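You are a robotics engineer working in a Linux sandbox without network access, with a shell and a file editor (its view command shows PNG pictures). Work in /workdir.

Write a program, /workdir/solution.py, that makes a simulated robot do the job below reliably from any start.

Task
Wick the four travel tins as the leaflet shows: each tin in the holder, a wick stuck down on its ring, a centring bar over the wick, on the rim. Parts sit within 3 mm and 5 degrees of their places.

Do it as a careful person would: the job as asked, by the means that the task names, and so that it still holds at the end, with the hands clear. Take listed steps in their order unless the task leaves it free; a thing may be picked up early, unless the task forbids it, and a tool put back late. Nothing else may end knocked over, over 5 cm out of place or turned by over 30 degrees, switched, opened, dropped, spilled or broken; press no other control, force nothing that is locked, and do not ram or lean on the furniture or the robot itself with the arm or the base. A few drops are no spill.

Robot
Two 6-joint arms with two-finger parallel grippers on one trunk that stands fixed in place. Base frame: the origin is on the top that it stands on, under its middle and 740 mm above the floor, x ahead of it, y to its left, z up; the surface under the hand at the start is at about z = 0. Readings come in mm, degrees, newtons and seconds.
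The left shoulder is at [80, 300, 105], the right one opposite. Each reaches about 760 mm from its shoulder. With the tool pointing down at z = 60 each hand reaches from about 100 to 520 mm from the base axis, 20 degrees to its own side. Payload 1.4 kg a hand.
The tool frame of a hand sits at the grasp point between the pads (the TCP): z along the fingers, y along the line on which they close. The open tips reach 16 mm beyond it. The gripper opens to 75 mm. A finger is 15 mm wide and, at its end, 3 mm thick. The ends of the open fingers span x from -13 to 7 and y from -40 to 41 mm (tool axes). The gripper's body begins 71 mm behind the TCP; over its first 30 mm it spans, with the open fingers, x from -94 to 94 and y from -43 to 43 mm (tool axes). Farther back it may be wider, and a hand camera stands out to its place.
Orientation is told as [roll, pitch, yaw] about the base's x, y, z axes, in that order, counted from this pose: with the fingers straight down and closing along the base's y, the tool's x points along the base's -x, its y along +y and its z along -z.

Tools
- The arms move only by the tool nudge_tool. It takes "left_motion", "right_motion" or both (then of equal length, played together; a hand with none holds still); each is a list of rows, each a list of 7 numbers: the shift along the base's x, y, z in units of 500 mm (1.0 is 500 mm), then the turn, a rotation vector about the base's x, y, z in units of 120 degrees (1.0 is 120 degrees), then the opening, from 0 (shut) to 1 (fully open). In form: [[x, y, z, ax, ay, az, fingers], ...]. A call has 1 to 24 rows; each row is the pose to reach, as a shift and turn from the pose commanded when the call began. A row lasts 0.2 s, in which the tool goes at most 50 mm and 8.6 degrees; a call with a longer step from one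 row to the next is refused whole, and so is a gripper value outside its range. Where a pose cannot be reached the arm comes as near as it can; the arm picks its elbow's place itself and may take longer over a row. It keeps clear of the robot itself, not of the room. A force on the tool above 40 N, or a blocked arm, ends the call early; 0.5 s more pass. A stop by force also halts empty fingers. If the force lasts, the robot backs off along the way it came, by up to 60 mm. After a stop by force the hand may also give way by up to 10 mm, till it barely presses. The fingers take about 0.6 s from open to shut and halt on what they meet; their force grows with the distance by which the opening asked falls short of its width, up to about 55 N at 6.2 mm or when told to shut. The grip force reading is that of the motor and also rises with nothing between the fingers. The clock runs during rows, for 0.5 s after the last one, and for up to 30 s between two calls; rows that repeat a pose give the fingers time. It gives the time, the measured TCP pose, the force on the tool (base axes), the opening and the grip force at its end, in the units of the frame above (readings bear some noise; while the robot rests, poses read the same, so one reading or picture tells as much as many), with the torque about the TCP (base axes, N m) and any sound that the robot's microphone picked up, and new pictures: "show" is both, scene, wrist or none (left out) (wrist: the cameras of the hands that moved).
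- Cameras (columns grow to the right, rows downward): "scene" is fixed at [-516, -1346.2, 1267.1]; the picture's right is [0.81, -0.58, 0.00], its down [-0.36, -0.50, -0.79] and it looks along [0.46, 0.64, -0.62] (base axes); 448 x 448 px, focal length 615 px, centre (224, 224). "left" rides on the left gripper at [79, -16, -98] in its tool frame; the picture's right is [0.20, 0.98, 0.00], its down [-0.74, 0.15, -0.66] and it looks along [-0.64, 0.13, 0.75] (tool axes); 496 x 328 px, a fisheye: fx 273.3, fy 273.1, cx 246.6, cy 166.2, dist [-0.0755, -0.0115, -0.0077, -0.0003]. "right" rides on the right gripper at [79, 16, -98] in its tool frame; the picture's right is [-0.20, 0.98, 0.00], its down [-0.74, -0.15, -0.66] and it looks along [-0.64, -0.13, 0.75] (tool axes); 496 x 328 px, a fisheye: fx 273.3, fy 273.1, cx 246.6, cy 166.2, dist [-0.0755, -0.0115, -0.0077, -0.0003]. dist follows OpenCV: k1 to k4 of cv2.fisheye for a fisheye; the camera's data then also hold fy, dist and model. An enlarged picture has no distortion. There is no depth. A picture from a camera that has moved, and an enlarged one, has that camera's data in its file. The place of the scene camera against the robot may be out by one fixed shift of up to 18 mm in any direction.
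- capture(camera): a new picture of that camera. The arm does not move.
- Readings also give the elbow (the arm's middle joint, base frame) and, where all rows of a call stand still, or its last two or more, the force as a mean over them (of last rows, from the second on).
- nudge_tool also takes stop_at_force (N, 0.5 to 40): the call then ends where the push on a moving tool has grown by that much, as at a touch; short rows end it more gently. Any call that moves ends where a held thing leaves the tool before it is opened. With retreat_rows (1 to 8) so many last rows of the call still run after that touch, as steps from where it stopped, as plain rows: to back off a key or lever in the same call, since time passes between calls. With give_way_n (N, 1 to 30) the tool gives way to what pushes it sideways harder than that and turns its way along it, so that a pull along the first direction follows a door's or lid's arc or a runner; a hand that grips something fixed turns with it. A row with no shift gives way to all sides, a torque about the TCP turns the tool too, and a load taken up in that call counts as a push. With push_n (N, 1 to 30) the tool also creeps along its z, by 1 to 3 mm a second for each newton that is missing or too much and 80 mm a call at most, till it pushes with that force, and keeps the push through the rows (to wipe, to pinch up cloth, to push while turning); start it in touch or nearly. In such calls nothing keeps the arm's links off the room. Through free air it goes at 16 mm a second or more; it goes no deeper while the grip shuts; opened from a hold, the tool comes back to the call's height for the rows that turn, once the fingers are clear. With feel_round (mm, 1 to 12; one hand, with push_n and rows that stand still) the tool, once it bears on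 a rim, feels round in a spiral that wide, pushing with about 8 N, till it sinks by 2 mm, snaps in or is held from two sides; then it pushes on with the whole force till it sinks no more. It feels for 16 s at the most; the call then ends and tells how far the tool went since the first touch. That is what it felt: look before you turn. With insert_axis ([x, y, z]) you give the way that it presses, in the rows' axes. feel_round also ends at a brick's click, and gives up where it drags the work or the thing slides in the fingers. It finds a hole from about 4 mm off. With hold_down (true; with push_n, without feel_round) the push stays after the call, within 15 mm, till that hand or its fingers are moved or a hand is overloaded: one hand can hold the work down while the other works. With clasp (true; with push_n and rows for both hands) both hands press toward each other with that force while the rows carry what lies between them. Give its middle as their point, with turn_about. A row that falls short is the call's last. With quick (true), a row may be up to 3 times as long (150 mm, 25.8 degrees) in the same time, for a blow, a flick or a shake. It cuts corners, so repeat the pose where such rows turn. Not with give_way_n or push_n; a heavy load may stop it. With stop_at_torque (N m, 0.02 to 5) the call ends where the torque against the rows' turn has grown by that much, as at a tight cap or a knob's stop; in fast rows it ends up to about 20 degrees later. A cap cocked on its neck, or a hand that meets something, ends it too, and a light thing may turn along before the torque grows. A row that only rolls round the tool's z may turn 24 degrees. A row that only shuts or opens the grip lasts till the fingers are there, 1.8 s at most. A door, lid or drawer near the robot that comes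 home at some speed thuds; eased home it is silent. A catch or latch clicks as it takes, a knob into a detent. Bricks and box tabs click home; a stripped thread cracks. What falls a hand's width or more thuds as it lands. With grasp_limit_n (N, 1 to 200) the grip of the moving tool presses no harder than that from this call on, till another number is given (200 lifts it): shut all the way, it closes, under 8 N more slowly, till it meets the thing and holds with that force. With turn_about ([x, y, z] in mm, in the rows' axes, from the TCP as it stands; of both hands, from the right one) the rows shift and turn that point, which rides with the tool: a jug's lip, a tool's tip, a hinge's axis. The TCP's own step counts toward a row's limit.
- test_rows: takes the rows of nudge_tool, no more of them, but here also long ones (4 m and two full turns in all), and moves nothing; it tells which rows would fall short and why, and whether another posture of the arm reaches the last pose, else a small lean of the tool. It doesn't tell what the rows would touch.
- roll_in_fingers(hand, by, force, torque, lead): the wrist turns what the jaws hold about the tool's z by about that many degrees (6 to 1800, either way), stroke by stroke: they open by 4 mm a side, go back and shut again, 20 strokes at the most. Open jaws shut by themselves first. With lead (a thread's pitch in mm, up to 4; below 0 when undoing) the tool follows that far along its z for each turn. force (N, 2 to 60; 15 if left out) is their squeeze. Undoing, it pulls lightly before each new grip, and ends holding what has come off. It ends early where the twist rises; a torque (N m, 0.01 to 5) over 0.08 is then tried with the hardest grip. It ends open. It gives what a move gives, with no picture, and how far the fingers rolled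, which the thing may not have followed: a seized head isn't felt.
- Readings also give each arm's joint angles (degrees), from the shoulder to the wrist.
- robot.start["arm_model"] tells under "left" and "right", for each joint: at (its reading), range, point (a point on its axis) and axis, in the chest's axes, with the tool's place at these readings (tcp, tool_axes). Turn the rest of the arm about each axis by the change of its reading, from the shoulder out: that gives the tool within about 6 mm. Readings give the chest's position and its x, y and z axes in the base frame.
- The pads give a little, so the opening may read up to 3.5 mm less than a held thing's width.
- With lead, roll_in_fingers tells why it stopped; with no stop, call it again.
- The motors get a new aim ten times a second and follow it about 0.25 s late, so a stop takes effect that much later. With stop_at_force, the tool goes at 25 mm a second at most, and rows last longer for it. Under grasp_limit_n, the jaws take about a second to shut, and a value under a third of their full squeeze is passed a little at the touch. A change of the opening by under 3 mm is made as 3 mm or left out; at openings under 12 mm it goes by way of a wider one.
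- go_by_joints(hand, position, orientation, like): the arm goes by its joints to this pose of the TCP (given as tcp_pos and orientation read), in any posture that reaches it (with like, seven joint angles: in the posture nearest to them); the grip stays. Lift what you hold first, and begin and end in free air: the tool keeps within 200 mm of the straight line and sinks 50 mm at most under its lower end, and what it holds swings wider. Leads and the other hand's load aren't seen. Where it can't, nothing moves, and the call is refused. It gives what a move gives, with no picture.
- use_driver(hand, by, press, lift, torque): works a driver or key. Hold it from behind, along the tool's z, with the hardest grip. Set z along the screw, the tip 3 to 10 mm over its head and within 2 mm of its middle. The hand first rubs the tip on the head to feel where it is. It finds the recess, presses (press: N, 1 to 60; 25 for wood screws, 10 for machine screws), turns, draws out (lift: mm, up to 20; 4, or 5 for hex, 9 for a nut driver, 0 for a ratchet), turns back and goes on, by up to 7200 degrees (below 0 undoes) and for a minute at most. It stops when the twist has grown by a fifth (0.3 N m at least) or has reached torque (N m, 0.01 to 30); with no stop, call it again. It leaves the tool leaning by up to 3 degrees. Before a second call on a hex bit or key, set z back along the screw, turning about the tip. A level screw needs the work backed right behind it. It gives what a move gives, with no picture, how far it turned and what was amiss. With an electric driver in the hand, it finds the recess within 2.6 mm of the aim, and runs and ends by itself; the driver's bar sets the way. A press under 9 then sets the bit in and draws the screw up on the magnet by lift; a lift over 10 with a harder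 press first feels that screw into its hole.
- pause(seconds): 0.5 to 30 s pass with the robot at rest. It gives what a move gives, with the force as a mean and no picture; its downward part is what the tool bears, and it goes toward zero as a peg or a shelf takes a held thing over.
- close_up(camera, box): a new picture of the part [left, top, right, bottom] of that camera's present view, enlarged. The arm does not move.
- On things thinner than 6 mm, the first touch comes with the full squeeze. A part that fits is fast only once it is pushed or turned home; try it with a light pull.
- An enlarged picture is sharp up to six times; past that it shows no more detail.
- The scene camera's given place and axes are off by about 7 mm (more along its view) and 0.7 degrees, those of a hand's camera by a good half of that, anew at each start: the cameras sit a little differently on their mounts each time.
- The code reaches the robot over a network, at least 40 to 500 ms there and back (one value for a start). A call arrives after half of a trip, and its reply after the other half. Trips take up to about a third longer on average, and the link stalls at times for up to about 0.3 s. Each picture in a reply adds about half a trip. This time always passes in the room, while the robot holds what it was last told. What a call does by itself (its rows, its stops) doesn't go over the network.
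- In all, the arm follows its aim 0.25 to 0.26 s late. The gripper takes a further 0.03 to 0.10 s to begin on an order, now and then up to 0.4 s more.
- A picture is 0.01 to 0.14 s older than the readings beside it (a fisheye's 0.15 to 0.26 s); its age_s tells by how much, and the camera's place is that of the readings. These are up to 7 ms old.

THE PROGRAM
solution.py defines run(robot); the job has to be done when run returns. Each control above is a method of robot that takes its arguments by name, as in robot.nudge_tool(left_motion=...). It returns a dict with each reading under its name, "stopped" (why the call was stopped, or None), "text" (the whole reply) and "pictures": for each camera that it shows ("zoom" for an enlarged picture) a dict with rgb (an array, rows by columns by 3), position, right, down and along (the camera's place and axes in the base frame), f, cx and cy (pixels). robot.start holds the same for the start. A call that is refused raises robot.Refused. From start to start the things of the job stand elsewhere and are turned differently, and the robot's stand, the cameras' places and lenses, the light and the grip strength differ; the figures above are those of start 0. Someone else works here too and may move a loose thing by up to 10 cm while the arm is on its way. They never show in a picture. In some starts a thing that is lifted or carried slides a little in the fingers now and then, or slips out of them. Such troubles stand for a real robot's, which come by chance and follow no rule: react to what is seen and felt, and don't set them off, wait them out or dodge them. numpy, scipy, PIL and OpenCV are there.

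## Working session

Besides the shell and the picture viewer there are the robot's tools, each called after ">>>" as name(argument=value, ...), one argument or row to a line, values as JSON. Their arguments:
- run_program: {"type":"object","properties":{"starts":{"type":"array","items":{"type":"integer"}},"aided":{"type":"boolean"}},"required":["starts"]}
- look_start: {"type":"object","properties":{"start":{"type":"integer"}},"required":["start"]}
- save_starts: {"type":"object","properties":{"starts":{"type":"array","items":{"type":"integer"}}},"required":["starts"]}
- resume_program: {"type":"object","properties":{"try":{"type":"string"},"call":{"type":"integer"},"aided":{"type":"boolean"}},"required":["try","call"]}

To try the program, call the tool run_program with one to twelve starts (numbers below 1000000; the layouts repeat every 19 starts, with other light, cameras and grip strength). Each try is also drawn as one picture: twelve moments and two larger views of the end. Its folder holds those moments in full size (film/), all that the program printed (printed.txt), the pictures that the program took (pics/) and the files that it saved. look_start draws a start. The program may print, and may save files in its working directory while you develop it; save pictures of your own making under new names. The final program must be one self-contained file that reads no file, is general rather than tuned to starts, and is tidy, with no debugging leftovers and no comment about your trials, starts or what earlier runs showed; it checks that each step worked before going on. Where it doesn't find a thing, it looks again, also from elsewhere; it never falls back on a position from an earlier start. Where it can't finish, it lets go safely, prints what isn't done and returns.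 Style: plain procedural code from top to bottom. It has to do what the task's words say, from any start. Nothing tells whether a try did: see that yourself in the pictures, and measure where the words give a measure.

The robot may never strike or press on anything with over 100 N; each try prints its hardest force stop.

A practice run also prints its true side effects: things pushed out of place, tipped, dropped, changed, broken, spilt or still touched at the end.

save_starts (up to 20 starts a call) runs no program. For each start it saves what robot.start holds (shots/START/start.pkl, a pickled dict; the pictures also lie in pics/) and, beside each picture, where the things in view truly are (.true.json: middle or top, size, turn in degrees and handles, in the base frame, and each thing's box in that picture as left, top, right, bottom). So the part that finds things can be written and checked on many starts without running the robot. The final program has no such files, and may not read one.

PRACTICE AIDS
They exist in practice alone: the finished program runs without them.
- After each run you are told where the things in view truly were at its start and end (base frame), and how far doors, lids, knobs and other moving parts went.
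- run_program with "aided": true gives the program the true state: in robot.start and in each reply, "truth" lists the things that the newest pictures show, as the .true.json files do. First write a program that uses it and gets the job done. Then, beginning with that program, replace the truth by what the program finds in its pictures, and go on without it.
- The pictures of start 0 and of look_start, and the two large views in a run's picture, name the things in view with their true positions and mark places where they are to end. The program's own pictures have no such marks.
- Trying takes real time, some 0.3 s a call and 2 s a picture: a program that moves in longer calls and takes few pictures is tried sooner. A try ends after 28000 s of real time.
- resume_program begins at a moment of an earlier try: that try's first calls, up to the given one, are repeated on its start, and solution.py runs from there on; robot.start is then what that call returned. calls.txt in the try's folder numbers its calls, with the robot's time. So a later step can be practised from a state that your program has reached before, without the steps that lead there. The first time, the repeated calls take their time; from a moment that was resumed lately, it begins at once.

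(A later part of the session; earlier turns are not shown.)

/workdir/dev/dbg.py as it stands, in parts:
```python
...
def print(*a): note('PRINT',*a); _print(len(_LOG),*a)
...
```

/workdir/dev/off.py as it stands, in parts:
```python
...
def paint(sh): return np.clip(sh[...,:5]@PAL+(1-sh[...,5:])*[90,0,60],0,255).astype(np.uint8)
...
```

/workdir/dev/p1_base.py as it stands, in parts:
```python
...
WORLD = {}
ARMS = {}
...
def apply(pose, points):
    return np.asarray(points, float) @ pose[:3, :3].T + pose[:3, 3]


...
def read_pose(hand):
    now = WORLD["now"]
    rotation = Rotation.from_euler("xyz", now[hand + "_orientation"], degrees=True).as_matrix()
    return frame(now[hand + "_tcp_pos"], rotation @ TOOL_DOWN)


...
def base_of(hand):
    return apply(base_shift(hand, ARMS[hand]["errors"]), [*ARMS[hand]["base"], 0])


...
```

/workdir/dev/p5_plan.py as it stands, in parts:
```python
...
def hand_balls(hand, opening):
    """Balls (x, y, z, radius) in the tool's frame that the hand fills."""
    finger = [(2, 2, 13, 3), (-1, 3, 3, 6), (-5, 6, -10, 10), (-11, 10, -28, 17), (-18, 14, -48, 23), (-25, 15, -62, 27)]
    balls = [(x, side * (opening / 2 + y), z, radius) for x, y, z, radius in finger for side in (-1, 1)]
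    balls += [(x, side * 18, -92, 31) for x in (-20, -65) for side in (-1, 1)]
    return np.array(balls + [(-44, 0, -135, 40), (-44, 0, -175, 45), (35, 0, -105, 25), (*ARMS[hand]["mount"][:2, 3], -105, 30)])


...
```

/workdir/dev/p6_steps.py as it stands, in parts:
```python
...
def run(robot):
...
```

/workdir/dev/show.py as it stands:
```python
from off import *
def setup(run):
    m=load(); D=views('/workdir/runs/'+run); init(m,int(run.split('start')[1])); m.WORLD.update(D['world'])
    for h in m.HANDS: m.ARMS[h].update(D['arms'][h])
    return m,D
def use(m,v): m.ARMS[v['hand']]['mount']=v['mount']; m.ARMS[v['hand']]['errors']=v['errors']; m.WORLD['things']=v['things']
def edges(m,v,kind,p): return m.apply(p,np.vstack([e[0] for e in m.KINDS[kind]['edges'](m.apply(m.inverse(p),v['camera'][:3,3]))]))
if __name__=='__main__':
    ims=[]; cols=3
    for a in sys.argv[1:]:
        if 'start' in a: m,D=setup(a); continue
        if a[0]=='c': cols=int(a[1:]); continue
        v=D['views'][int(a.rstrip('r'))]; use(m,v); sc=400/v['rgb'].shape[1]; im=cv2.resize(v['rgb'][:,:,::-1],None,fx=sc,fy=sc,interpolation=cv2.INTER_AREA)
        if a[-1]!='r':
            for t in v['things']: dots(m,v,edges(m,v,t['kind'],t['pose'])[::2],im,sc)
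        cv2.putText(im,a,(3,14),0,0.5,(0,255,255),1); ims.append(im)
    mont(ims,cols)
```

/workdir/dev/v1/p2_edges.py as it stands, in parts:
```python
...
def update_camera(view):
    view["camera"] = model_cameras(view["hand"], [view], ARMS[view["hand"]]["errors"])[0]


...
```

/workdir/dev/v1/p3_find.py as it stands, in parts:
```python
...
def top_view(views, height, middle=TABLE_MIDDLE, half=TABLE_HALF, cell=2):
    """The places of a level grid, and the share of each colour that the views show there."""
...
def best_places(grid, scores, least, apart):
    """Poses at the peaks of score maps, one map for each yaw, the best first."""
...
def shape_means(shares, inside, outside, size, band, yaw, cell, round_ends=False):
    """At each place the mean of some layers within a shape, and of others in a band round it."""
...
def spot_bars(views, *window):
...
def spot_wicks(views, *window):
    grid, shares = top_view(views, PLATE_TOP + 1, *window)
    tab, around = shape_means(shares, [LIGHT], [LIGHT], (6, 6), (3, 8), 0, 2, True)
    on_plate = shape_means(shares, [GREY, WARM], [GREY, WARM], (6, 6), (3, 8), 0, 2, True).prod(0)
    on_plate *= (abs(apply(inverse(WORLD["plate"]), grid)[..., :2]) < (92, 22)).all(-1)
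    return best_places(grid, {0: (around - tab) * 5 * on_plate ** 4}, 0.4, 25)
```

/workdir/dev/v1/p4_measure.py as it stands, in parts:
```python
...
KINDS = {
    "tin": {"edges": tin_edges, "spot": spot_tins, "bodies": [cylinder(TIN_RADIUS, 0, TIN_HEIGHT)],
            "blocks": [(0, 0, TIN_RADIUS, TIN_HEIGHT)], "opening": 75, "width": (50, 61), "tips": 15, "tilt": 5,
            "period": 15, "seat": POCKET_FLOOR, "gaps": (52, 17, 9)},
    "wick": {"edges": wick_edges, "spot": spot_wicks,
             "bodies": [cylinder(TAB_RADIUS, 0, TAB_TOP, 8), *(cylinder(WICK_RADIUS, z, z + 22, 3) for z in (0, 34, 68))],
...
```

>>> run_program(
  starts=[48,51,54,55,58,61,63,64,66,70],
  aided=true,
)

```text
start 48: the program ran to its end; ended at 1133 s after 720 calls; force stops 0; side effects: none; picture: runs/017_start48/film.png
truly, at the start (base frame, mm): travel tin middle [143.0, 488.0, 19.0], turned -33.0 degrees; tabbed wick middle [371.0, 129.0, 51.0], turned 93.0 degrees; centring bar middle [111.0, 111.0, 11.0], turned -103.0 degrees; travel tin middle [3.0, 136.0, 19.0], turned -116.0 degrees; tabbed wick middle [374.0, 81.0, 51.0], turned 93.0 degrees; centring bar middle [344.0, -223.0, 11.0], turned -55.0 degrees; travel tin middle [345.0, 293.0, 19.0], turned -56.0 degrees; tabbed wick middle [376.0, 33.0, 51.0], turned 93.0 degrees; centring bar middle [295.0, 165.0, 11.0], turned 98.0 degrees; travel tin middle [288.0, 498.0, 19.0], turned 168.0 degrees; tabbed wick middle [379.0, -15.0, 51.0], turned 93.0 degrees; centring bar middle [356.0, -131.0, 11.0], turned -39.0 degrees; lid carton middle [530.0, -355.0, 40.0], turned -97.0 degrees; leaflet middle [519.0, 125.0, 133.0], turned -90.0 degrees; wick plate middle [370.0, 57.0, 3.0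], turned -87.0 degrees; wick spool middle [530.0, 625.0, 40.0], turned 90.0 degrees
truly, at the end (base frame, mm): travel tin middle [220.0, 171.0, 25.0], turned -153.0 degrees; tabbed wick middle [371.0, 129.0, 51.0], turned 93.0 degrees; centring bar middle [111.0, 111.0, 11.0], turned -103.0 degrees; travel tin middle [3.0, 136.0, 19.0], turned -116.0 degrees; tabbed wick middle [374.0, 81.0, 51.0], turned 93.0 degrees; centring bar middle [344.0, -223.0, 11.0], turned -55.0 degrees; travel tin middle [219.0, -10.0, 25.0], turned -117.0 degrees; tabbed wick middle [376.0, 33.0, 51.0], turned 93.0 degrees; centring bar middle [295.0, 165.0, 11.0], turned 98.0 degrees; travel tin middle [220.0, 81.0, 25.0], turned 79.0 degrees; tabbed wick middle [379.0, -15.0, 51.0], turned 93.0 degrees; centring bar middle [356.0, -131.0, 11.0], turned -39.0 degrees; wick spool middle [530.0, 625.0, 40.0], turned 90.0 degrees; lid carton middle [530.0, -355.0, 40.0], turned -97.0 degrees
truly, parts that move: kettle switch turns from 0 (shut) to 14 (open) degrees: 0 at the start, 0 to 0 on the way, 0 at the end
159 Trying again: the tin is not where it was.
171 Trying again: the tin is not where it was.
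183 Trying again: the tin is not where it was.
195 Trying again: the tin is not where it was.
207 Trying again: the tin is not where it was.
219 Trying again: the tin is not where it was.
231 Trying again: the tin is not where it was.
243 Trying again: the tin is not where it was.
255 Trying again: the tin is not where it was.
267 Trying again: the tin is not where it was.
279 Trying again: the tin is not where it was.
291 Trying again: the tin is not where it was.
304 Trying again: the tin is not where it was.
316 Trying again: the tin is not where it was.
329 Trying again: the tin is not where it was.
341 Trying again: the tin is not where it was.
353 Trying again: the tin is not where it was.
365 Trying again: the tin is not where it was.
377 Trying again: the tin is not where it was.
389 Trying again: the tin is not where it was.
401 Trying again: the tin is not where it was.
413 Trying again: the tin is not where it was.
426 Trying again: the tin is not where it was.
438 Trying again: the tin is not where it was.
451 Trying again: the tin is not where it was.
463 Trying again: the tin is not where it was.
475 Trying again: the tin is not where it was.
487 Trying again: the tin is not where it was.
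499 Trying again: the tin is not where it was.
511 Trying again: the tin is not where it was.
524 Trying again: the tin is not where it was.
537 Trying again: the tin is not where it was.
549 Trying again: the tin is not where it was.
561 Trying again: the tin is not where it was.
573 Trying again: the tin is not where it was.
585 Trying again: the tin is not where it was.
597 Trying again: the tin is not where it was.
609 Trying again: the tin is not where it was.
621 Trying again: the tin is not where it was.
633 Trying again: the tin is not where it was.
645 Trying again: the tin is not where it was.
657 Trying again: the tin is not where it was.
669 Trying again: the tin is not where it was.
681 Trying again: the tin is not where it was.
693 Trying again: the tin is not where it was.
705 Trying again: the tin is not where it was.
717 Trying again: the tin is not where it was.
720 Not done: pocket 1 has no wick; pocket 1 has no bar; pocket 2 has no wick; pocket 2 has no bar; pocket 3 has no wick; pocket 3 has no bar; pocket 4 has no tin; pocket 4 has no wick; pocket 4 has no bar.
clock 1132.5 calls 720 views 285 cpu 176

start 51: the program ran to its end; ended at 553 s after 365 calls; force stops 0; side effects: none; picture: runs/017_start51/film.png
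truly, at the start (base frame, mm): travel tin middle [180.0, -175.0, 19.0], turned -79.0 degrees; tabbed wick middle [465.0, -254.0, 51.0], turned 87.0 degrees; centring bar middle [467.0, -485.0, 11.0], turned 86.0 degrees; travel tin middle [202.0, -76.0, 19.0], turned -31.0 degrees; tabbed wick middle [462.0, -302.0, 51.0], turned 87.0 degrees; centring bar middle [311.0, -577.0, 11.0], turned -144.0 degrees; travel tin middle [224.0, 132.0, 19.0], turned 78.0 degrees; tabbed wick middle [460.0, -350.0, 51.0], turned 87.0 degrees; centring bar middle [113.0, -445.0, 11.0], turned 52.0 degrees; travel tin middle [434.0, 95.0, 19.0], turned 131.0 degrees; tabbed wick middle [457.0, -398.0, 51.0], turned 87.0 degrees; centring bar middle [240.0, -691.0, 11.0], turned 55.0 degrees; wick plate middle [456.0, -326.0, 3.0], turned -93.0 degrees; leaflet middle [616.0, -291.0, 133.0], turned -89.0 degrees; wick spool middle [630.0, 225.0, 40.0], turned 90.0 degrees; mould tube middle [340.0, 710.0, 45.0], turned 90.0 degrees
truly, at the end (base frame, mm): travel tin middle [320.0, -230.0, 25.0], turned -48.0 degrees; tabbed wick middle [320.0, -320.0, 55.0], turned 85.0 degrees; centring bar middle [320.0, -139.0, 48.0], turned -180.0 degrees; travel tin middle [320.0, -320.0, 25.0], turned -95.0 degrees; tabbed wick middle [319.0, -409.0, 55.0], turned 121.0 degrees; centring bar middle [318.0, -409.0, 48.0], turned 180.0 degrees; travel tin middle [320.0, -409.0, 25.0], turned -12.0 degrees; tabbed wick middle [319.0, -140.0, 55.0], turned -177.0 degrees; centring bar middle [320.0, -230.0, 48.0], turned -180.0 degrees; travel tin middle [320.0, -139.0, 25.0], turned 101.0 degrees; tabbed wick middle [320.0, -230.0, 55.0], turned 166.0 degrees; centring bar middle [320.0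, -319.0, 48.0], turned -180.0 degrees; mould tube middle [340.0, 710.0, 45.0], turned 90.0 degrees; mould tube middle [408.0, 745.0, 45.0], turned 90.0 degrees; wick plate middle [455.0, -327.0, 3.0], turned -93.0 degrees; mould tube middle [408.0, 815.0, 45.0], turned 90.0 degrees
365 All four tins are wicked.
clock 553.3 calls 365 views 101 cpu 65

start 54: the program ran to its end; ended at 563 s after 390 calls; force stops 0; side effects: none; picture: runs/017_start54/film.png
truly, at the start (base frame, mm): travel tin middle [203.0, -185.0, 19.0], turned -21.0 degrees; tabbed wick middle [423.0, -24.0, 51.0], turned 90.0 degrees; centring bar middle [431.0, -298.0, 11.0], turned -98.0 degrees; travel tin middle [349.0, 119.0, 19.0], turned 144.0 degrees; tabbed wick middle [423.0, -72.0, 51.0], turned 90.0 degrees; centring bar middle [377.0, -505.0, 11.0], turned -102.0 degrees; travel tin middle [240.0, 214.0, 19.0], turned -101.0 degrees; tabbed wick middle [424.0, -120.0, 51.0], turned 90.0 degrees; centring bar middle [277.0, -669.0, 11.0], turned 87.0 degrees; travel tin middle [326.0, 264.0, 19.0], turned 83.0 degrees; tabbed wick middle [424.0, -168.0, 51.0], turned 90.0 degrees; centring bar middle [500.0, -537.0, 11.0], turned 91.0 degrees; wick plate middle [419.0, -96.0, 3.0], turned -90.0 degrees; wick spool middle [630.0, 325.0, 40.0], turned 90.0 degrees; leaflet middle [601.0, -60.0, 133.0], turned -90.0 degrees; lid carton middle [630.0, -655.0, 40.0], turned -97.0 degrees
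truly, at the end (base frame, mm): travel tin middle [320.0, -310.0, 25.0], turned -48.0 degrees; tabbed wick middle [318.0, -310.0, 55.0], turned 29.0 degrees; centring bar middle [318.0, -40.0, 48.0], turned 180.0 degrees; travel tin middle [320.0, -221.0, 25.0], turned 128.0 degrees; tabbed wick middle [319.0, -40.0, 55.0], turned 82.0 degrees; centring bar middle [319.0, -221.0, 48.0], turned 0.0 degrees; travel tin middle [320.0, -39.0, 25.0], turned -81.0 degrees; tabbed wick middle [320.0, -130.0, 55.0], turned 61.0 degrees; centring bar middle [319.0, -130.0, 48.0], turned 180.0 degrees; travel tin middle [320.0, -129.0, 25.0], turned 26.0 degrees; tabbed wick middle [320.0, -220.0, 55.0], turned 34.0 degrees; centring bar middle [318.0, -309.0, 48.0], turned 180.0 degrees; mould tube middle [340.0, 810.0, 45.0], turned 90.0 degrees; mould tube middle [408.0, 845.0, 45.0], turned 90.0 degrees; mould tube middle [340.0, 880.0, 45.0], turned 90.0 degrees
66 Trying again: the tin is not where it was.
390 All four tins are wicked.
clock 563.3 calls 390 views 105 cpu 70

start 55: the program ran to its end; ended at 505 s after 404 calls; force stops 0; side effects: none; picture: runs/017_start55/film.png
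truly, at the start (base frame, mm): travel tin middle [293.0, 99.0, 19.0], turned -134.0 degrees; tabbed wick middle [438.0, -40.0, 51.0], turned 94.0 degrees; centring bar middle [377.0, -505.0, 11.0], turned 102.0 degrees; travel tin middle [211.0, 222.0, 19.0], turned 94.0 degrees; tabbed wick middle [441.0, -88.0, 51.0], turned 94.0 degrees; centring bar middle [442.0, -580.0, 11.0], turned 80.0 degrees; travel tin middle [185.0, -76.0, 19.0], turned 68.0 degrees; tabbed wick middle [445.0, -136.0, 51.0], turned 94.0 degrees; centring bar middle [612.0, -412.0, 11.0], turned 135.0 degrees; travel tin middle [409.0, 134.0, 19.0], turned 12.0 degrees; tabbed wick middle [449.0, -184.0, 51.0], turned 94.0 degrees; centring bar middle [383.0, -378.0, 11.0], turned 48.0 degrees; wick plate middle [438.0, -113.0, 3.0], turned -86.0 degrees; wick spool middle [630.0, 325.0, 40.0], turned 90.0 degrees; leaflet middle [602.0, -147.0, 133.0], turned -91.0 degrees; lid carton middle [630.0, -655.0, 40.0], turned -97.0 degrees
truly, at the end (base frame, mm): travel tin middle [319.0, -311.0, 25.0], turned 137.0 degrees; tabbed wick middle [319.0, -39.0, 55.0], turned 78.0 degrees; centring bar middle [321.0, -130.0, 48.0], turned -180.0 degrees; travel tin middle [320.0, -39.0, 25.0], turned 49.0 degrees; tabbed wick middle [321.0, -129.0, 55.0], turned 61.0 degrees; centring bar middle [320.0, -221.0, 48.0], turned -180.0 degrees; travel tin middle [320.0, -221.0, 25.0], turned 23.0 degrees; tabbed wick middle [320.0, -220.0, 55.0], turned 46.0 degrees; centring bar middle [319.0, -38.0, 48.0], turned -177.0 degrees; travel tin middle [320.0, -130.0, 25.0], turned -21.0 degrees; tabbed wick middle [319.0, -311.0, 55.0], turned 20.0 degrees; centring bar middle [320.0, -310.0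, 48.0], turned 0.0 degrees
404 All four tins are wicked.
clock 504.7 calls 404 views 106 cpu 71

start 58: the program ran to its end; ended at 613 s after 420 calls; force stops 0; side effects: none; picture: runs/017_start58/film.png
truly, at the start (base frame, mm): travel tin middle [203.0, -156.0, 19.0], turned -9.0 degrees; tabbed wick middle [472.0, 15.0, 51.0], turned 82.0 degrees; centring bar middle [419.0, -464.0, 11.0], turned -137.0 degrees; travel tin middle [443.0, 111.0, 19.0], turned -106.0 degrees; tabbed wick middle [465.0, -32.0, 51.0], turned 82.0 degrees; centring bar middle [446.0, -230.0, 11.0], turned -168.0 degrees; travel tin middle [218.0, 61.0, 19.0], turned -129.0 degrees; tabbed wick middle [457.0, -80.0, 51.0], turned 82.0 degrees; centring bar middle [217.0, -370.0, 11.0], turned -27.0 degrees; travel tin middle [402.0, 245.0, 19.0], turned -31.0 degrees; tabbed wick middle [450.0, -127.0, 51.0], turned 82.0 degrees; centring bar middle [360.0, -341.0, 11.0], turned -31.0 degrees; wick plate middle [456.0, -55.0, 3.0], turned -98.0 degrees; wick spool middle [630.0, 425.0, 40.0], turned 90.0 degrees; leaflet middle [619.0, -75.0, 133.0], turned -90.0 degrees; lid carton middle [630.0, -555.0, 40.0], turned -97.0 degrees
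truly, at the end (base frame, mm): travel tin middle [319.0, -210.0, 25.0], turned -41.0 degrees; tabbed wick middle [323.0, 59.0, 55.0], turned 33.0 degrees; centring bar middle [319.0, -210.0, 48.0], turned -179.0 degrees; travel tin middle [321.0, 60.0, 25.0], turned -108.0 degrees; tabbed wick middle [321.0, -31.0, 55.0], turned 80.0 degrees; centring bar middle [322.0, 60.0, 48.0], turned -179.0 degrees; travel tin middle [320.0, -120.0, 25.0], turned -132.0 degrees; tabbed wick middle [319.0, -209.0, 55.0], turned 48.0 degrees; centring bar middle [320.0, -121.0, 48.0], turned 0.0 degrees; travel tin middle [320.0, -30.0, 25.0], turned -61.0 degrees; tabbed wick middle [321.0, -121.0, 55.0], turned 60.0 degrees; centring bar middle [320.0, -30.0, 48.0], turned 0.0 degrees
420 All four tins are wicked.
clock 613.1 calls 420 views 108 cpu 70

start 61: the program ran to its end; ended at 508 s after 420 calls; force stops 0; side effects: none; picture: runs/017_start61/film.png
truly, at the start (base frame, mm): travel tin middle [325.0, 254.0, 19.0], turned 13.0 degrees; tabbed wick middle [446.0, -116.0, 51.0], turned 93.0 degrees; centring bar middle [349.0, -421.0, 11.0], turned 179.0 degrees; travel tin middle [471.0, 48.0, 19.0], turned -101.0 degrees; tabbed wick middle [449.0, -164.0, 51.0], turned 93.0 degrees; centring bar middle [538.0, -472.0, 11.0], turned 14.0 degrees; travel tin middle [337.0, 78.0, 19.0], turned -131.0 degrees; tabbed wick middle [451.0, -212.0, 51.0], turned 93.0 degrees; centring bar middle [475.0, -449.0, 11.0], turned 93.0 degrees; travel tin middle [213.0, -37.0, 19.0], turned -79.0 degrees; tabbed wick middle [454.0, -260.0, 51.0], turned 93.0 degrees; centring bar middle [352.0, -519.0, 11.0], turned 15.0 degrees; wick plate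 middle [445.0, -188.0, 3.0], turned -87.0 degrees; leaflet middle [619.0, -175.0, 133.0], turned -90.0 degrees; wick spool middle [630.0, 325.0, 40.0], turned 90.0 degrees; lid carton middle [630.0, -655.0, 40.0], turned -97.0 degrees
truly, at the end (base frame, mm): travel tin middle [321.0, -40.0, 25.0], turned -48.0 degrees; tabbed wick middle [319.0, -310.0, 55.0], turned 33.0 degrees; centring bar middle [320.0, -41.0, 48.0], turned -180.0 degrees; travel tin middle [321.0, -130.0, 25.0], turned -141.0 degrees; tabbed wick middle [321.0, -131.0, 55.0], turned 86.0 degrees; centring bar middle [319.0, -311.0, 48.0], turned 0.0 degrees; travel tin middle [320.0, -220.0, 25.0], turned -145.0 degrees; tabbed wick middle [320.0, -220.0, 55.0], turned 44.0 degrees; centring bar middle [319.0, -220.0, 48.0], turned -180.0 degrees; travel tin middle [319.0, -310.0, 25.0], turned -137.0 degrees; tabbed wick middle [319.0, -39.0, 55.0], turned 140.0 degrees; centring bar middle [321.0, -131.0, 48.0], turned 1.0 degrees
95 Trying again: the tin is not where it was.
420 All four tins are wicked.
clock 507.7 calls 420 views 115 cpu 73

start 63: the program ran to its end; ended at 548 s after 379 calls; force stops 0; side effects: none; picture: runs/017_start63/film.png
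truly, at the start (base frame, mm): travel tin middle [336.0, 178.0, 19.0], turned -39.0 degrees; tabbed wick middle [470.0, -112.0, 51.0], turned 83.0 degrees; centring bar middle [352.0, -635.0, 11.0], turned 111.0 degrees; travel tin middle [557.0, 160.0, 19.0], turned 62.0 degrees; tabbed wick middle [464.0, -160.0, 51.0], turned 83.0 degrees; centring bar middle [251.0, -643.0, 11.0], turned -173.0 degrees; travel tin middle [452.0, 1.0, 19.0], turned -73.0 degrees; tabbed wick middle [459.0, -208.0, 51.0], turned 83.0 degrees; centring bar middle [337.0, -465.0, 11.0], turned 140.0 degrees; travel tin middle [204.0, -19.0, 19.0], turned 85.0 degrees; tabbed wick middle [453.0, -255.0, 51.0], turned 83.0 degrees; centring bar middle [508.0, -525.0, 11.0], turned 12.0 degrees; wick plate middle [457.0, -183.0, 3.0], turned -97.0 degrees; wick spool middle [630.0, 325.0, 40.0], turned 90.0 degrees; leaflet middle [619.0, -175.0, 133.0], turned -90.0 degrees; lid carton middle [630.0, -655.0, 40.0], turned -97.0 degrees
truly, at the end (base frame, mm): travel tin middle [320.0, -39.0, 25.0], turned -69.0 degrees; tabbed wick middle [321.0, -130.0, 55.0], turned 54.0 degrees; centring bar middle [319.0, -130.0, 48.0], turned -180.0 degrees; travel tin middle [320.0, -130.0, 25.0], turned 18.0 degrees; centring bar middle [319.0, -39.0, 48.0], turned -180.0 degrees; travel tin middle [320.0, -310.0, 25.0], turned -164.0 degrees; tabbed wick middle [320.0, -221.0, 55.0], turned 38.0 degrees; centring bar middle [319.0, -221.0, 48.0], turned -180.0 degrees; travel tin middle [319.0, -220.0, 25.0], turned 40.0 degrees; tabbed wick middle [321.0, -310.0, 55.0], turned 33.0 degrees; centring bar middle [320.0, -309.0, 48.0], turned 0.0 degrees
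379 All four tins are wicked.
clock 547.8 calls 379 views 103 cpu 66

start 64: the program ran to its end; ended at 690 s after 411 calls; force stops 0; side effects: none; picture: runs/017_start64/film.png
truly, at the start (base frame, mm): travel tin middle [197.0, -82.0, 19.0], turned 67.0 degrees; tabbed wick middle [469.0, -95.0, 51.0], turned 89.0 degrees; centring bar middle [487.0, -450.0, 11.0], turned 77.0 degrees; travel tin middle [407.0, 151.0, 19.0], turned 50.0 degrees; tabbed wick middle [468.0, -143.0, 51.0], turned 89.0 degrees; centring bar middle [351.0, -430.0, 11.0], turned 173.0 degrees; travel tin middle [415.0, 50.0, 19.0], turned 6.0 degrees; tabbed wick middle [467.0, -191.0, 51.0], turned 89.0 degrees; centring bar middle [405.0, -531.0, 11.0], turned -165.0 degrees; travel tin middle [410.0, 261.0, 19.0], turned 39.0 degrees; tabbed wick middle [466.0, -239.0, 51.0], turned 89.0 degrees; centring bar middle [171.0, -208.0, 11.0], turned -42.0 degrees; wick plate middle [463.0, -167.0, 3.0], turned -91.0 degrees; leaflet middle [619.0, -175.0, 133.0], turned -90.0 degrees; wick spool middle [630.0, 325.0, 40.0], turned 90.0 degrees; lid carton middle [630.0, -655.0, 40.0], turned -97.0 degrees
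truly, at the end (base frame, mm): travel tin middle [319.0, -310.0, 25.0], turned 3.0 degrees; tabbed wick middle [319.0, -220.0, 55.0], turned 42.0 degrees; centring bar middle [319.0, -40.0, 48.0], turned -180.0 degrees; travel tin middle [321.0, -130.0, 25.0], turned 20.0 degrees; tabbed wick middle [320.0, -310.0, 55.0], turned 12.0 degrees; centring bar middle [322.0, -131.0, 48.0], turned -179.0 degrees; travel tin middle [320.0, -220.0, 25.0], turned 6.0 degrees; tabbed wick middle [321.0, -130.0, 55.0], turned 57.0 degrees; centring bar middle [320.0, -221.0, 48.0], turned -180.0 degrees; travel tin middle [320.0, -39.0, 25.0], turned -6.0 degrees; tabbed wick middle [319.0, -39.0, 55.0], turned 133.0 degrees; centring bar middle [319.0, -309.0, 48.0], turned 0.0 degrees
65 Trying again: the tin is not where it was.
308 Trying again: the bar slipped out of the fingers.
411 All four tins are wicked.
clock 689.7 calls 411 views 113 cpu 75

start 66: the program ran to its end; ended at 466 s after 359 calls; force stops 0; side effects: none; picture: runs/017_start66/film.png
truly, at the start (base frame, mm): travel tin middle [183.0, -130.0, 19.0], turned 104.0 degrees; tabbed wick middle [434.0, -92.0, 51.0], turned 98.0 degrees; centring bar middle [271.0, -563.0, 11.0], turned 55.0 degrees; tabbed wick middle [440.0, -140.0, 51.0], turned 98.0 degrees; centring bar middle [423.0, -490.0, 11.0], turned 58.0 degrees; travel tin middle [204.0, 68.0, 19.0], turned 69.0 degrees; tabbed wick middle [447.0, -188.0, 51.0], turned 98.0 degrees; centring bar middle [437.0, -362.0, 11.0], turned -127.0 degrees; travel tin middle [313.0, 210.0, 19.0], turned 48.0 degrees; tabbed wick middle [454.0, -235.0, 51.0], turned 98.0 degrees; centring bar middle [178.0, -268.0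, 11.0], turned 152.0 degrees; wick plate middle [439.0, -164.0, 3.0], turned -82.0 degrees; leaflet middle [611.0, -181.0, 133.0], turned -89.0 degrees; wick spool middle [630.0, 325.0, 40.0], turned 90.0 degrees; lid carton middle [630.0, -655.0, 40.0], turned -97.0 degrees
truly, at the end (base frame, mm): travel tin middle [320.0, -309.0, 25.0], turned -1.0 degrees; tabbed wick middle [320.0, -130.0, 55.0], turned 76.0 degrees; centring bar middle [319.0, -41.0, 48.0], turned 180.0 degrees; travel tin middle [320.0, -39.0, 25.0], turned -69.0 degrees; tabbed wick middle [319.0, -222.0, 55.0], turned 54.0 degrees; centring bar middle [321.0, -130.0, 48.0], turned 0.0 degrees; travel tin middle [320.0, -220.0, 25.0], turned 8.0 degrees; tabbed wick middle [320.0, -40.0, 55.0], turned 76.0 degrees; centring bar middle [319.0, -221.0, 48.0], turned 180.0 degrees; travel tin middle [321.0, -130.0, 25.0], turned 5.0 degrees; tabbed wick middle [320.0, -310.0, 55.0], turned 98.0 degrees; centring bar middle [319.0, -310.0, 48.0], turned 177.0 degrees
359 All four tins are wicked.
clock 465.6 calls 359 views 98 cpu 66

start 70: the program ran to its end; ended at 452 s after 374 calls; force stops 0; side effects: none; picture: runs/017_start70/film.png
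truly, at the start (base frame, mm): travel tin middle [180.0, -175.0, 19.0], turned -79.0 degrees; tabbed wick middle [465.0, -254.0, 51.0], turned 87.0 degrees; centring bar middle [467.0, -485.0, 11.0], turned 86.0 degrees; travel tin middle [202.0, -76.0, 19.0], turned -31.0 degrees; tabbed wick middle [462.0, -302.0, 51.0], turned 87.0 degrees; centring bar middle [311.0, -577.0, 11.0], turned -144.0 degrees; travel tin middle [224.0, 132.0, 19.0], turned 78.0 degrees; tabbed wick middle [460.0, -350.0, 51.0], turned 87.0 degrees; centring bar middle [113.0, -445.0, 11.0], turned 52.0 degrees; travel tin middle [434.0, 95.0, 19.0], turned 131.0 degrees; tabbed wick middle [457.0, -398.0, 51.0], turned 87.0 degrees; centring bar middle [240.0, -691.0, 11.0], turned 55.0 degrees; wick plate middle [456.0, -326.0, 3.0], turned -93.0 degrees; leaflet middle [616.0, -291.0, 133.0], turned -89.0 degrees; wick spool middle [630.0, 225.0, 40.0], turned 90.0 degrees; mould tube middle [340.0, 710.0, 45.0], turned 90.0 degrees
truly, at the end (base frame, mm): travel tin middle [319.0, -320.0, 25.0], turned -124.0 degrees; tabbed wick middle [321.0, -140.0, 55.0], turned 112.0 degrees; centring bar middle [320.0, -140.0, 48.0], turned -179.0 degrees; travel tin middle [320.0, -411.0, 25.0], turned -122.0 degrees; tabbed wick middle [321.0, -230.0, 55.0], turned 165.0 degrees; centring bar middle [318.0, -320.0, 48.0], turned 180.0 degrees; travel tin middle [320.0, -230.0, 25.0], turned 33.0 degrees; tabbed wick middle [318.0, -320.0, 55.0], turned 138.0 degrees; centring bar middle [320.0, -230.0, 48.0], turned -179.0 degrees; travel tin middle [320.0, -140.0, 25.0], turned 100.0 degrees; tabbed wick middle [319.0, -409.0, 55.0], turned 119.0 degrees; centring bar middle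 [318.0, -410.0, 48.0], turned 180.0 degrees; wick plate middle [456.0, -327.0, 3.0], turned -93.0 degrees
374 All four tins are wicked.
clock 451.6 calls 374 views 101 cpu 65
```

```bash
cd /workdir/dev; grep -E "PLAN|STOCK|size_up" ../runs/017_start48/notes.txt | head -18 | cut -c1-120; python3 - <<'E'
from show import *
m,D=setup('017_start48'); V=D['views'][:26]
for h in m.HANDS: m.ARMS[h]['errors']=[v for v in D['views'] if v['hand']==h][14]['errors']
for v in V: m.update_camera(v)
g,s=m.top_view(V,m.TIN_HEIGHT)
sc=m.shape_means(s,[m.GREY],[m.GREEN,m.WARM],(27,27),(4,12),0,2,True).prod(0)
print([(round(a,2),p[:2,3]) for a,p in m.best_places(g,{0:sc},0.3,50)])
a=paint(s)[::-1,::-1]
ims=[cv2.resize(D['views'][i]['rgb'][:,:,::-1],(420,int(420*D['views'][i]['rgb'].shape[0]/D['views'][i]['rgb'].shape[1]))) for i in (53,)]
out=np.zeros((441,841+420,3),np.uint8); out[:,:841]=a; out[:ims[0].shape[0],841:]=ims[0]; cv2.imwrite('../pics/z.png',out)
E
```

```text
62 v25 t80 STOCK [4, 3, 3]
62 v25 t80 PLAN tin left [140. 490.] 75 6 [215. 170.] 2
64 v26 t104 size_up 1.00 [-1.3 -1.   2.5  0.   0.3  0. ]
66 v27 t107 size_up 0.88 [-0.   0.7  1.3  0.1  0.3 -0. ]
85 v33 t130 PLAN tin left [284. 498.] 45 6 [215.  80.] 1
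87 v34 t135 size_up 1.00 [-1.   0.1  0.1 -0.1  0.6  0. ]
90 v35 t139 size_up 0.88 [-0.   0.8 -0.7  0.1  0.5  0. ]
111 v41 t163 PLAN tin left [340. 292.] 0 11 [215. -10.] 0
113 v42 t168 size_up 0.97 [-0.1  0.5 -0.9  0.1  0.7  0. ]
116 v43 t172 size_up 0.81 [ 0.4  0.3 -0.6 -0.   0.3  0. ]
140 v51 t197 PLAN tin left [ -4. 140.] 180 0 [215. 260.] 3
145 v52 t204 size_up 0.88 [ 1.6 -4.4  1.5 -0.1  0.1  0. ]
151 v53 t209 size_up 0.90 [ 0.2 -0.   1.8 -0.1  0.1  0. ]
158 v54 t217 size_up 0.87 [-0.7 -0.6  1.4 -0.1  0.5 -0. ]
169 v58 t234 PLAN tin left [ 71.  204.9] 330 -10 [215. 260.] 3
171 v59 t239 size_up 0 [ 7.5  5.5  1.1 -0.  -0.  -0. ]
181 v63 t254 PLAN tin left [ 71.  204.9] 330 -10 [215. 260.] 3
183 v64 t259 size_up 0 [ 7.2  5.4  0.9 -0.   0.   0. ]Traceback (most recent call last):
  File "<stdin>", line 3, in <module>
IndexError: list index out of range
```

View /workdir/pics/z.png

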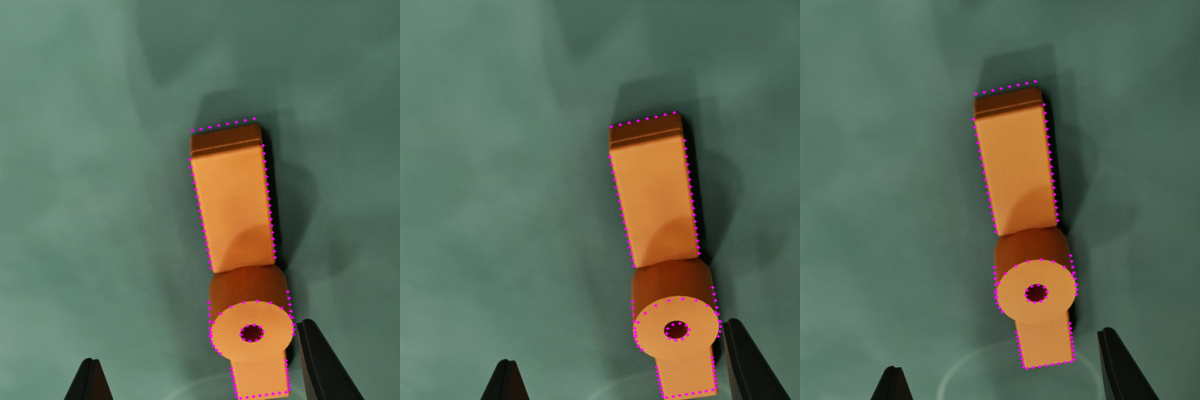

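```bash
cd /workdir/dev; python3 - <<'E'
from show import *
m,D=setup('017_start48')
for i in range(140,160):
    n,a,r=D['log'][i]
    if n=='nudge_tool' and 'left_motion' in a:
        row=np.array(a['left_motion'][-1]); print(i+1,len(a['left_motion']),(row[:3]*500).round(1),(row[3:6]*120).round(1),'->',r['left_tcp_pos'],r['left_orientation'],r['left_joint angles'],[l[-110:] for l in r['text'].split('\n') if 'reach' in l or 'clear' in l or 'stopped' in l])
V=D['views'][:26]
for h in m.HANDS: m.ARMS[h]['errors']=D['views'][26]['errors'] if h=='left' else m.ARMS[h]['errors']
for v in V: m.update_camera(v)
g,s=m.top_view(V,10)
print([(round(a,2),p[:2,3]) for a,p in m.spot_bars(V)],[(round(a,2),p[:2,3]) for a,p in m.spot_wicks(V)])
a=paint(s)[::-1,::-1]
ims=[cv2.resize(D['views'][i]['rgb'][:,:,::-1],(420,int(420*D['views'][i]['rgb'].shape[0]/D['views'][i]['rgb'].shape[1]))) for i in (56,)]
out=np.zeros((441,841+420,3),np.uint8); out[:,:841]=a; out[:ims[0].shape[0],841:]=ims[0]; cv2.imwrite('../pics/z.png',out)
E
```

```text
141 2 [-26.5  54.7  -0.5] [0.1 0.  0. ] -> [182.3, 41.7, 89.2] [-0.8, -15.0, -62.7] [64.2, -0.8, 0.0, 112.8, 53.0, 89.5, 1.4] []
142 14 [-171.6   56.3   -3.3] [  9.   -7.9 -92.5] -> [87.5, 56.5, 88.9] [3.0, -10.1, -107.7] [86.7, -6.2, 0.0, 117.9, 57.8, 89.2, -20.7] ["hed as far as the arm can: row 7 (row 7: the arm would meet the robot's body; short by 4.0 mm and 2.0 degrees)"]
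143 10 [-107.5   70.1   -5.4] [  5.3  -5.7 -75.1] -> [87.1, 56.6, 88.9] [3.0, -10.1, -107.8] [86.7, -6.2, 0.0, 117.9, 57.9, 89.2, -20.7] ["ed as far as the arm can: row 1 (row 1: the arm would meet the robot's body; short by 14.0 mm and 8.0 degrees)"]
144 11 [-107.1   70.    -5.4] [  5.3  -5.7 -75. ] -> [87.1, 56.6, 88.9] [3.0, -10.1, -107.8] [86.7, -6.2, 0.0, 117.9, 57.9, 89.2, -20.7] ["ed as far as the arm can: row 1 (row 1: the arm would meet the robot's body; short by 14.0 mm and 7.0 degrees)"]
146 11 [-105.5   65.1  -15.8] [  5.2  -5.8 -75. ] -> [87.1, 56.6, 89.0] [3.0, -10.1, -107.8] [86.7, -6.3, 0.0, 117.9, 57.9, 89.2, -20.7] ["ed as far as the arm can: row 1 (row 1: the arm would meet the robot's body; short by 12.0 mm and 7.0 degrees)"]
147 11 [-105.5   65.1  -15.9] [  5.2  -5.8 -75. ] -> [87.1, 56.6, 89.0] [3.0, -10.1, -107.8] [86.7, -6.3, 0.0, 117.9, 57.9, 89.2, -20.7] ["ed as far as the arm can: row 1 (row 1: the arm would meet the robot's body; short by 11.0 mm and 7.0 degrees)"]
148 11 [-105.5   65.1  -15.9] [  5.2  -5.8 -75. ] -> [87.1, 56.6, 89.0] [3.0, -10.1, -107.8] [86.7, -6.3, 0.0, 117.9, 57.9, 89.2, -20.7] ["ed as far as the arm can: row 1 (row 1: the arm would meet the robot's body; short by 11.0 mm and 7.0 degrees)"]
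149 11 [-105.5   65.1  -15.9] [  5.2  -5.8 -75. ] -> [87.1, 56.6, 89.0] [3.0, -10.1, -107.8] [86.7, -6.3, 0.0, 117.9, 57.9, 89.2, -20.7] ["ed as far as the arm can: row 1 (row 1: the arm would meet the robot's body; short by 12.0 mm and 7.0 degrees)"]
150 11 [-105.8   64.9  -56. ] [  5.2  -5.8 -75. ] -> [87.1, 56.6, 89.0] [3.0, -10.1, -107.8] [86.7, -6.3, 0.0, 117.9, 57.9, 89.2, -20.7] ["ed as far as the arm can: row 1 (row 1: the arm would meet the robot's body; short by 13.0 mm and 7.0 degrees)"]
152 2 [-0.7  6.1 44.6] [0. 0. 0.] -> [86.8, 63.2, 130.8] [2.9, -9.9, -107.9] [86.7, -8.0, 0.0, 109.8, 67.9, 89.2, -20.9] []
153 11 [-105.    58.5  -57.4] [  5.   -5.7 -74.9] -> [39.5, 90.4, 105.9] [3.8, -6.7, -142.9] [102.1, -13.4, 0.0, 120.0, 65.8, 88.5, -40.4] ["ed as far as the arm can: row 6 (row 6: the arm would meet the robot's body; short by 10.0 mm and 6.0 degrees)"]
154 6 [-57.7  31.3 -32.5] [  2.8  -3.2 -40. ] -> [39.4, 90.6, 105.8] [3.7, -6.8, -142.8] [102.1, -13.4, 0.0, 120.0, 65.8, 88.4, -40.4] ["ed as far as the arm can: row 1 (row 1: the arm would meet the robot's body; short by 13.0 mm and 7.0 degrees)"]
155 6 [-57.6  31.1 -32.4] [  2.7  -3.3 -40.1] -> [39.4, 90.6, 105.8] [3.7, -6.8, -142.9] [102.1, -13.4, 0.0, 120.0, 65.8, 88.4, -40.4] ["ed as far as the arm can: row 1 (row 1: the arm would meet the robot's body; short by 13.0 mm and 7.0 degrees)"]
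156 6 [-57.6  31.1 -32.4] [  2.7  -3.3 -40. ] -> [39.4, 90.6, 105.8] [3.7, -6.8, -142.9] [102.1, -13.4, 0.0, 120.0, 65.8, 88.4, -40.4] ["ed as far as the arm can: row 1 (row 1: the arm would meet the robot's body; short by 12.0 mm and 7.0 degrees)"]
157 6 [-57.9  30.9 -72.5] [  2.8  -3.3 -40. ] -> [39.4, 90.6, 105.8] [3.7, -6.8, -142.9] [102.1, -13.4, 0.0, 120.0, 65.8, 88.4, -40.4] ["ed as far as the arm can: row 1 (row 1: the arm would meet the robot's body; short by 16.0 mm and 7.0 degrees)"]
159 2 [ 1.1  3.7 44.8] [ 0. -0.  0.] -> [40.2, 93.4, 149.3] [3.8, -6.8, -143.0] [102.1, -13.8, 0.0, 110.4, 75.8, 88.4, -40.6] []
160 14 [204.  107.8  14.5] [ 1.3  4.  97.8] -> [243.7, 199.2, 164.5] [0.0, -5.9, -45.0] [30.6, -8.8, 0.0, 102.9, 80.2, 88.5, -14.4] []
[(0.69, array([288., 164.])), (0.68, array([ 336., -222.])), (0.62, array([ 348., -130.]))] [(0.68, array([372., -16.])), (0.5, array([368.,  80.])), (0.48, array([370.,  32.]))]
```

View /workdir/pics/z.png

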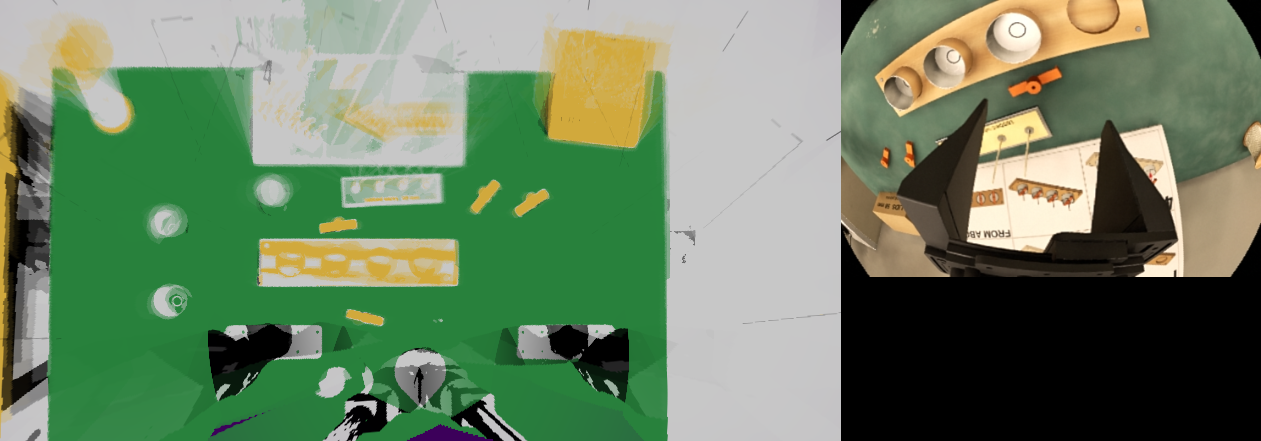

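```bash
cd /workdir/dev; cat > c18.py <<'E'
from show import *
from multiprocessing import Pool
import os
NM={'tin':'travel tin','wick':'tabbed wick','bar':'centring bar'}
def one(run):
    m,D=setup(run); V=D['views'][:26]; st=int(run.split('start')[1]); m.note=lambda *a:None
    for h in m.HANDS:
        later=[v for v in D['views'][26:] if v['hand']==h]
        if later: m.ARMS[h]['errors']=later[0]['errors']
    for v in V: m.update_camera(v)
    bp=m.best_places; m.best_places=lambda g,s,least,apart: bp(g,s,0.15,apart)
    hc={1:(320,-75),10:(220,125),13:(320,-275)}.get(st%19,(320,-175)); H=m.WORLD['holder']; R=H[:3,:3]*np.sign(H[0,0]); R[2,2]=1; loc=lambda p:(R.T@(p-H[:3,3])+[*hc,0])[:2]
    T={}
    for n,a,r in D['log'][:64]:
        for t in r.get('truth') or []: T[t['name'],tuple(t['centre'][:2])]=1
    out=run[-2:]
    for k in NM:
        tr=np.array([c for n,c in T if n==NM[k]]); c=m.KINDS[k]['spot'](V,m.TABLE_MIDDLE,m.TABLE_HALF)
        real=[s for s,p in c if np.linalg.norm(tr-loc(p[:3,3]),axis=1).min()<22]; ph=[(s,loc(p[:3,3])) for s,p in c if np.linalg.norm(tr-loc(p[:3,3]),axis=1).min()>=22]
        out+=f" | {k} {len(real)} {min(real):.2f} ph "+(f"{ph[0][0]:.2f} {ph[0][1].round()}" if ph else '-')
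    return out
with Pool(2) as p:
    for l in p.map(one,[os.path.basename(r) for r in sorted(glob.glob('../runs/01[5-9]*'))]): print(l)
E
OMP_NUM_THREADS=1 python3 c18.py; python3 - <<'E'
from show import *
m,D=setup('017_start48'); print(m.base_of('left'),m.base_of('right'))
for i in (142,153):
    m.WORLD['now']=D['log'][i][2]; T=m.read_pose('left'); B=m.hand_balls('left',75); P=m.apply(T,B[:,:3]); d=np.hypot(*P[:,:2].T)-B[:,3]; k=d.argmin(); print(P[k],B[k],d[k])
E
```

```text
19 | tin 4 0.96 ph 0.47 [  73. -201.] | wick 4 0.70 ph - | bar 4 0.59 ph -
21 | tin 4 0.89 ph 0.44 [569. 315.] | wick 4 0.79 ph - | bar 4 0.60 ph 0.20 [ 651. -577.]
22 | tin 4 0.97 ph 0.43 [  77. -208.] | wick 4 0.92 ph - | bar 4 0.64 ph 0.23 [ 607. -572.]
24 | tin 4 0.95 ph 0.47 [  71. -203.] | wick 4 0.83 ph - | bar 4 0.62 ph 0.27 [ 278. -336.]
25 | tin 4 0.80 ph 0.43 [ 414. -257.] | wick 4 0.81 ph - | bar 4 0.66 ph 0.24 [ 600. -567.]
26 | tin 4 0.96 ph 0.48 [ 74. 203.] | wick 4 0.89 ph - | bar 4 0.63 ph 0.18 [ 580. -593.]
28 | tin 4 0.95 ph 0.45 [ 74. 203.] | wick 4 0.95 ph - | bar 4 0.66 ph 0.22 [ 603. -569.]
30 | tin 4 0.90 ph 0.48 [  72. -200.] | wick 4 0.98 ph - | bar 4 0.68 ph 0.26 [ 279. -336.]
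27 | tin 4 0.95 ph 0.43 [  74. -207.] | wick 4 1.06 ph - | bar 4 0.76 ph 0.27 [ 279. -336.]
29 | tin 4 0.87 ph 0.56 [-105. -426.] | wick 4 1.01 ph - | bar 4 0.67 ph 0.25 [ 475. -294.]
31 | tin 4 0.96 ph 0.51 [ 74. 198.] | wick 4 0.88 ph - | bar 4 0.68 ph 0.26 [ 280. -336.]
32 | tin 4 0.96 ph 0.47 [  74. -203.] | wick 4 0.98 ph - | bar 4 0.61 ph 0.27 [ 278. -437.]
33 | tin 4 0.81 ph 0.50 [  72. -201.] | wick 4 0.86 ph - | bar 4 0.68 ph 0.27 [ 280. -337.]
34 | tin 4 0.90 ph 0.46 [ 75. 204.] | wick 4 0.85 ph - | bar 4 0.62 ph 0.16 [ 340. -339.]
35 | tin 4 0.98 ph 0.52 [  78. -202.] | wick 4 0.83 ph - | bar 4 0.58 ph -
36 | tin 4 0.96 ph 0.49 [ 76. 196.] | wick 4 0.69 ph - | bar 4 0.56 ph -
37 | tin 4 0.93 ph 0.50 [ 401. -340.] | wick 4 0.86 ph - | bar 4 0.65 ph 0.24 [ 603. -568.]
39 | tin 4 0.91 ph 0.53 [  73. -199.] | wick 4 0.86 ph - | bar 4 0.64 ph 0.28 [ 279. -238.]
42 | tin 4 0.75 ph 0.49 [  74. -201.] | wick 4 0.74 ph - | bar 4 0.66 ph 0.16 [ 643. -580.]
46 | tin 4 0.97 ph 0.48 [ 428. -144.] | wick 4 0.81 ph - | bar 4 0.56 ph -
48 | tin 4 0.75 ph 0.48 [-117. -430.] | wick 4 0.28 ph - | bar 4 0.45 ph -
51 | tin 4 0.97 ph 0.48 [  74. -201.] | wick 4 1.02 ph - | bar 4 0.68 ph 0.28 [ 278. -437.]
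54 | tin 4 0.99 ph 0.47 [ 691. -546.] | wick 4 1.05 ph - | bar 4 0.64 ph 0.25 [ 605. -568.]
55 | tin 4 0.94 ph 0.47 [  72. -202.] | wick 4 0.74 ph - | bar 4 0.54 ph -
58 | tin 4 0.88 ph 0.52 [  73. -201.] | wick 4 0.66 ph - | bar 4 0.60 ph 0.21 [ 279. -201.]
61 | tin 4 0.76 ph 0.47 [  74. -201.] | wick 4 0.83 ph - | bar 4 0.67 ph 0.25 [ 599. -568.]
63 | tin 4 0.82 ph 0.45 [  74. -205.] | wick 4 0.83 ph - | bar 4 0.64 ph 0.20 [ 600. -571.]
64 | tin 4 0.96 ph 0.46 [  76. -203.] | wick 4 0.92 ph - | bar 4 0.66 ph 0.27 [ 280. -337.]
66 | tin 4 0.96 ph 0.45 [ 75. 203.] | wick 4 1.04 ph - | bar 4 0.68 ph 0.27 [ 279. -337.]
70 | tin 4 0.96 ph 0.51 [  74. -200.] | wick 4 0.63 ph - | bar 4 0.52 ph -
[ 67.9  301.53   0.07] [  76.67 -296.17   -0.59]
[ 50.71  17.82 189.82] [-65. -18. -92.  31.] 22.753178275753704
[  4.03  48.65 205.81] [-65.  18. -92.  31.] 17.820750392867254
```

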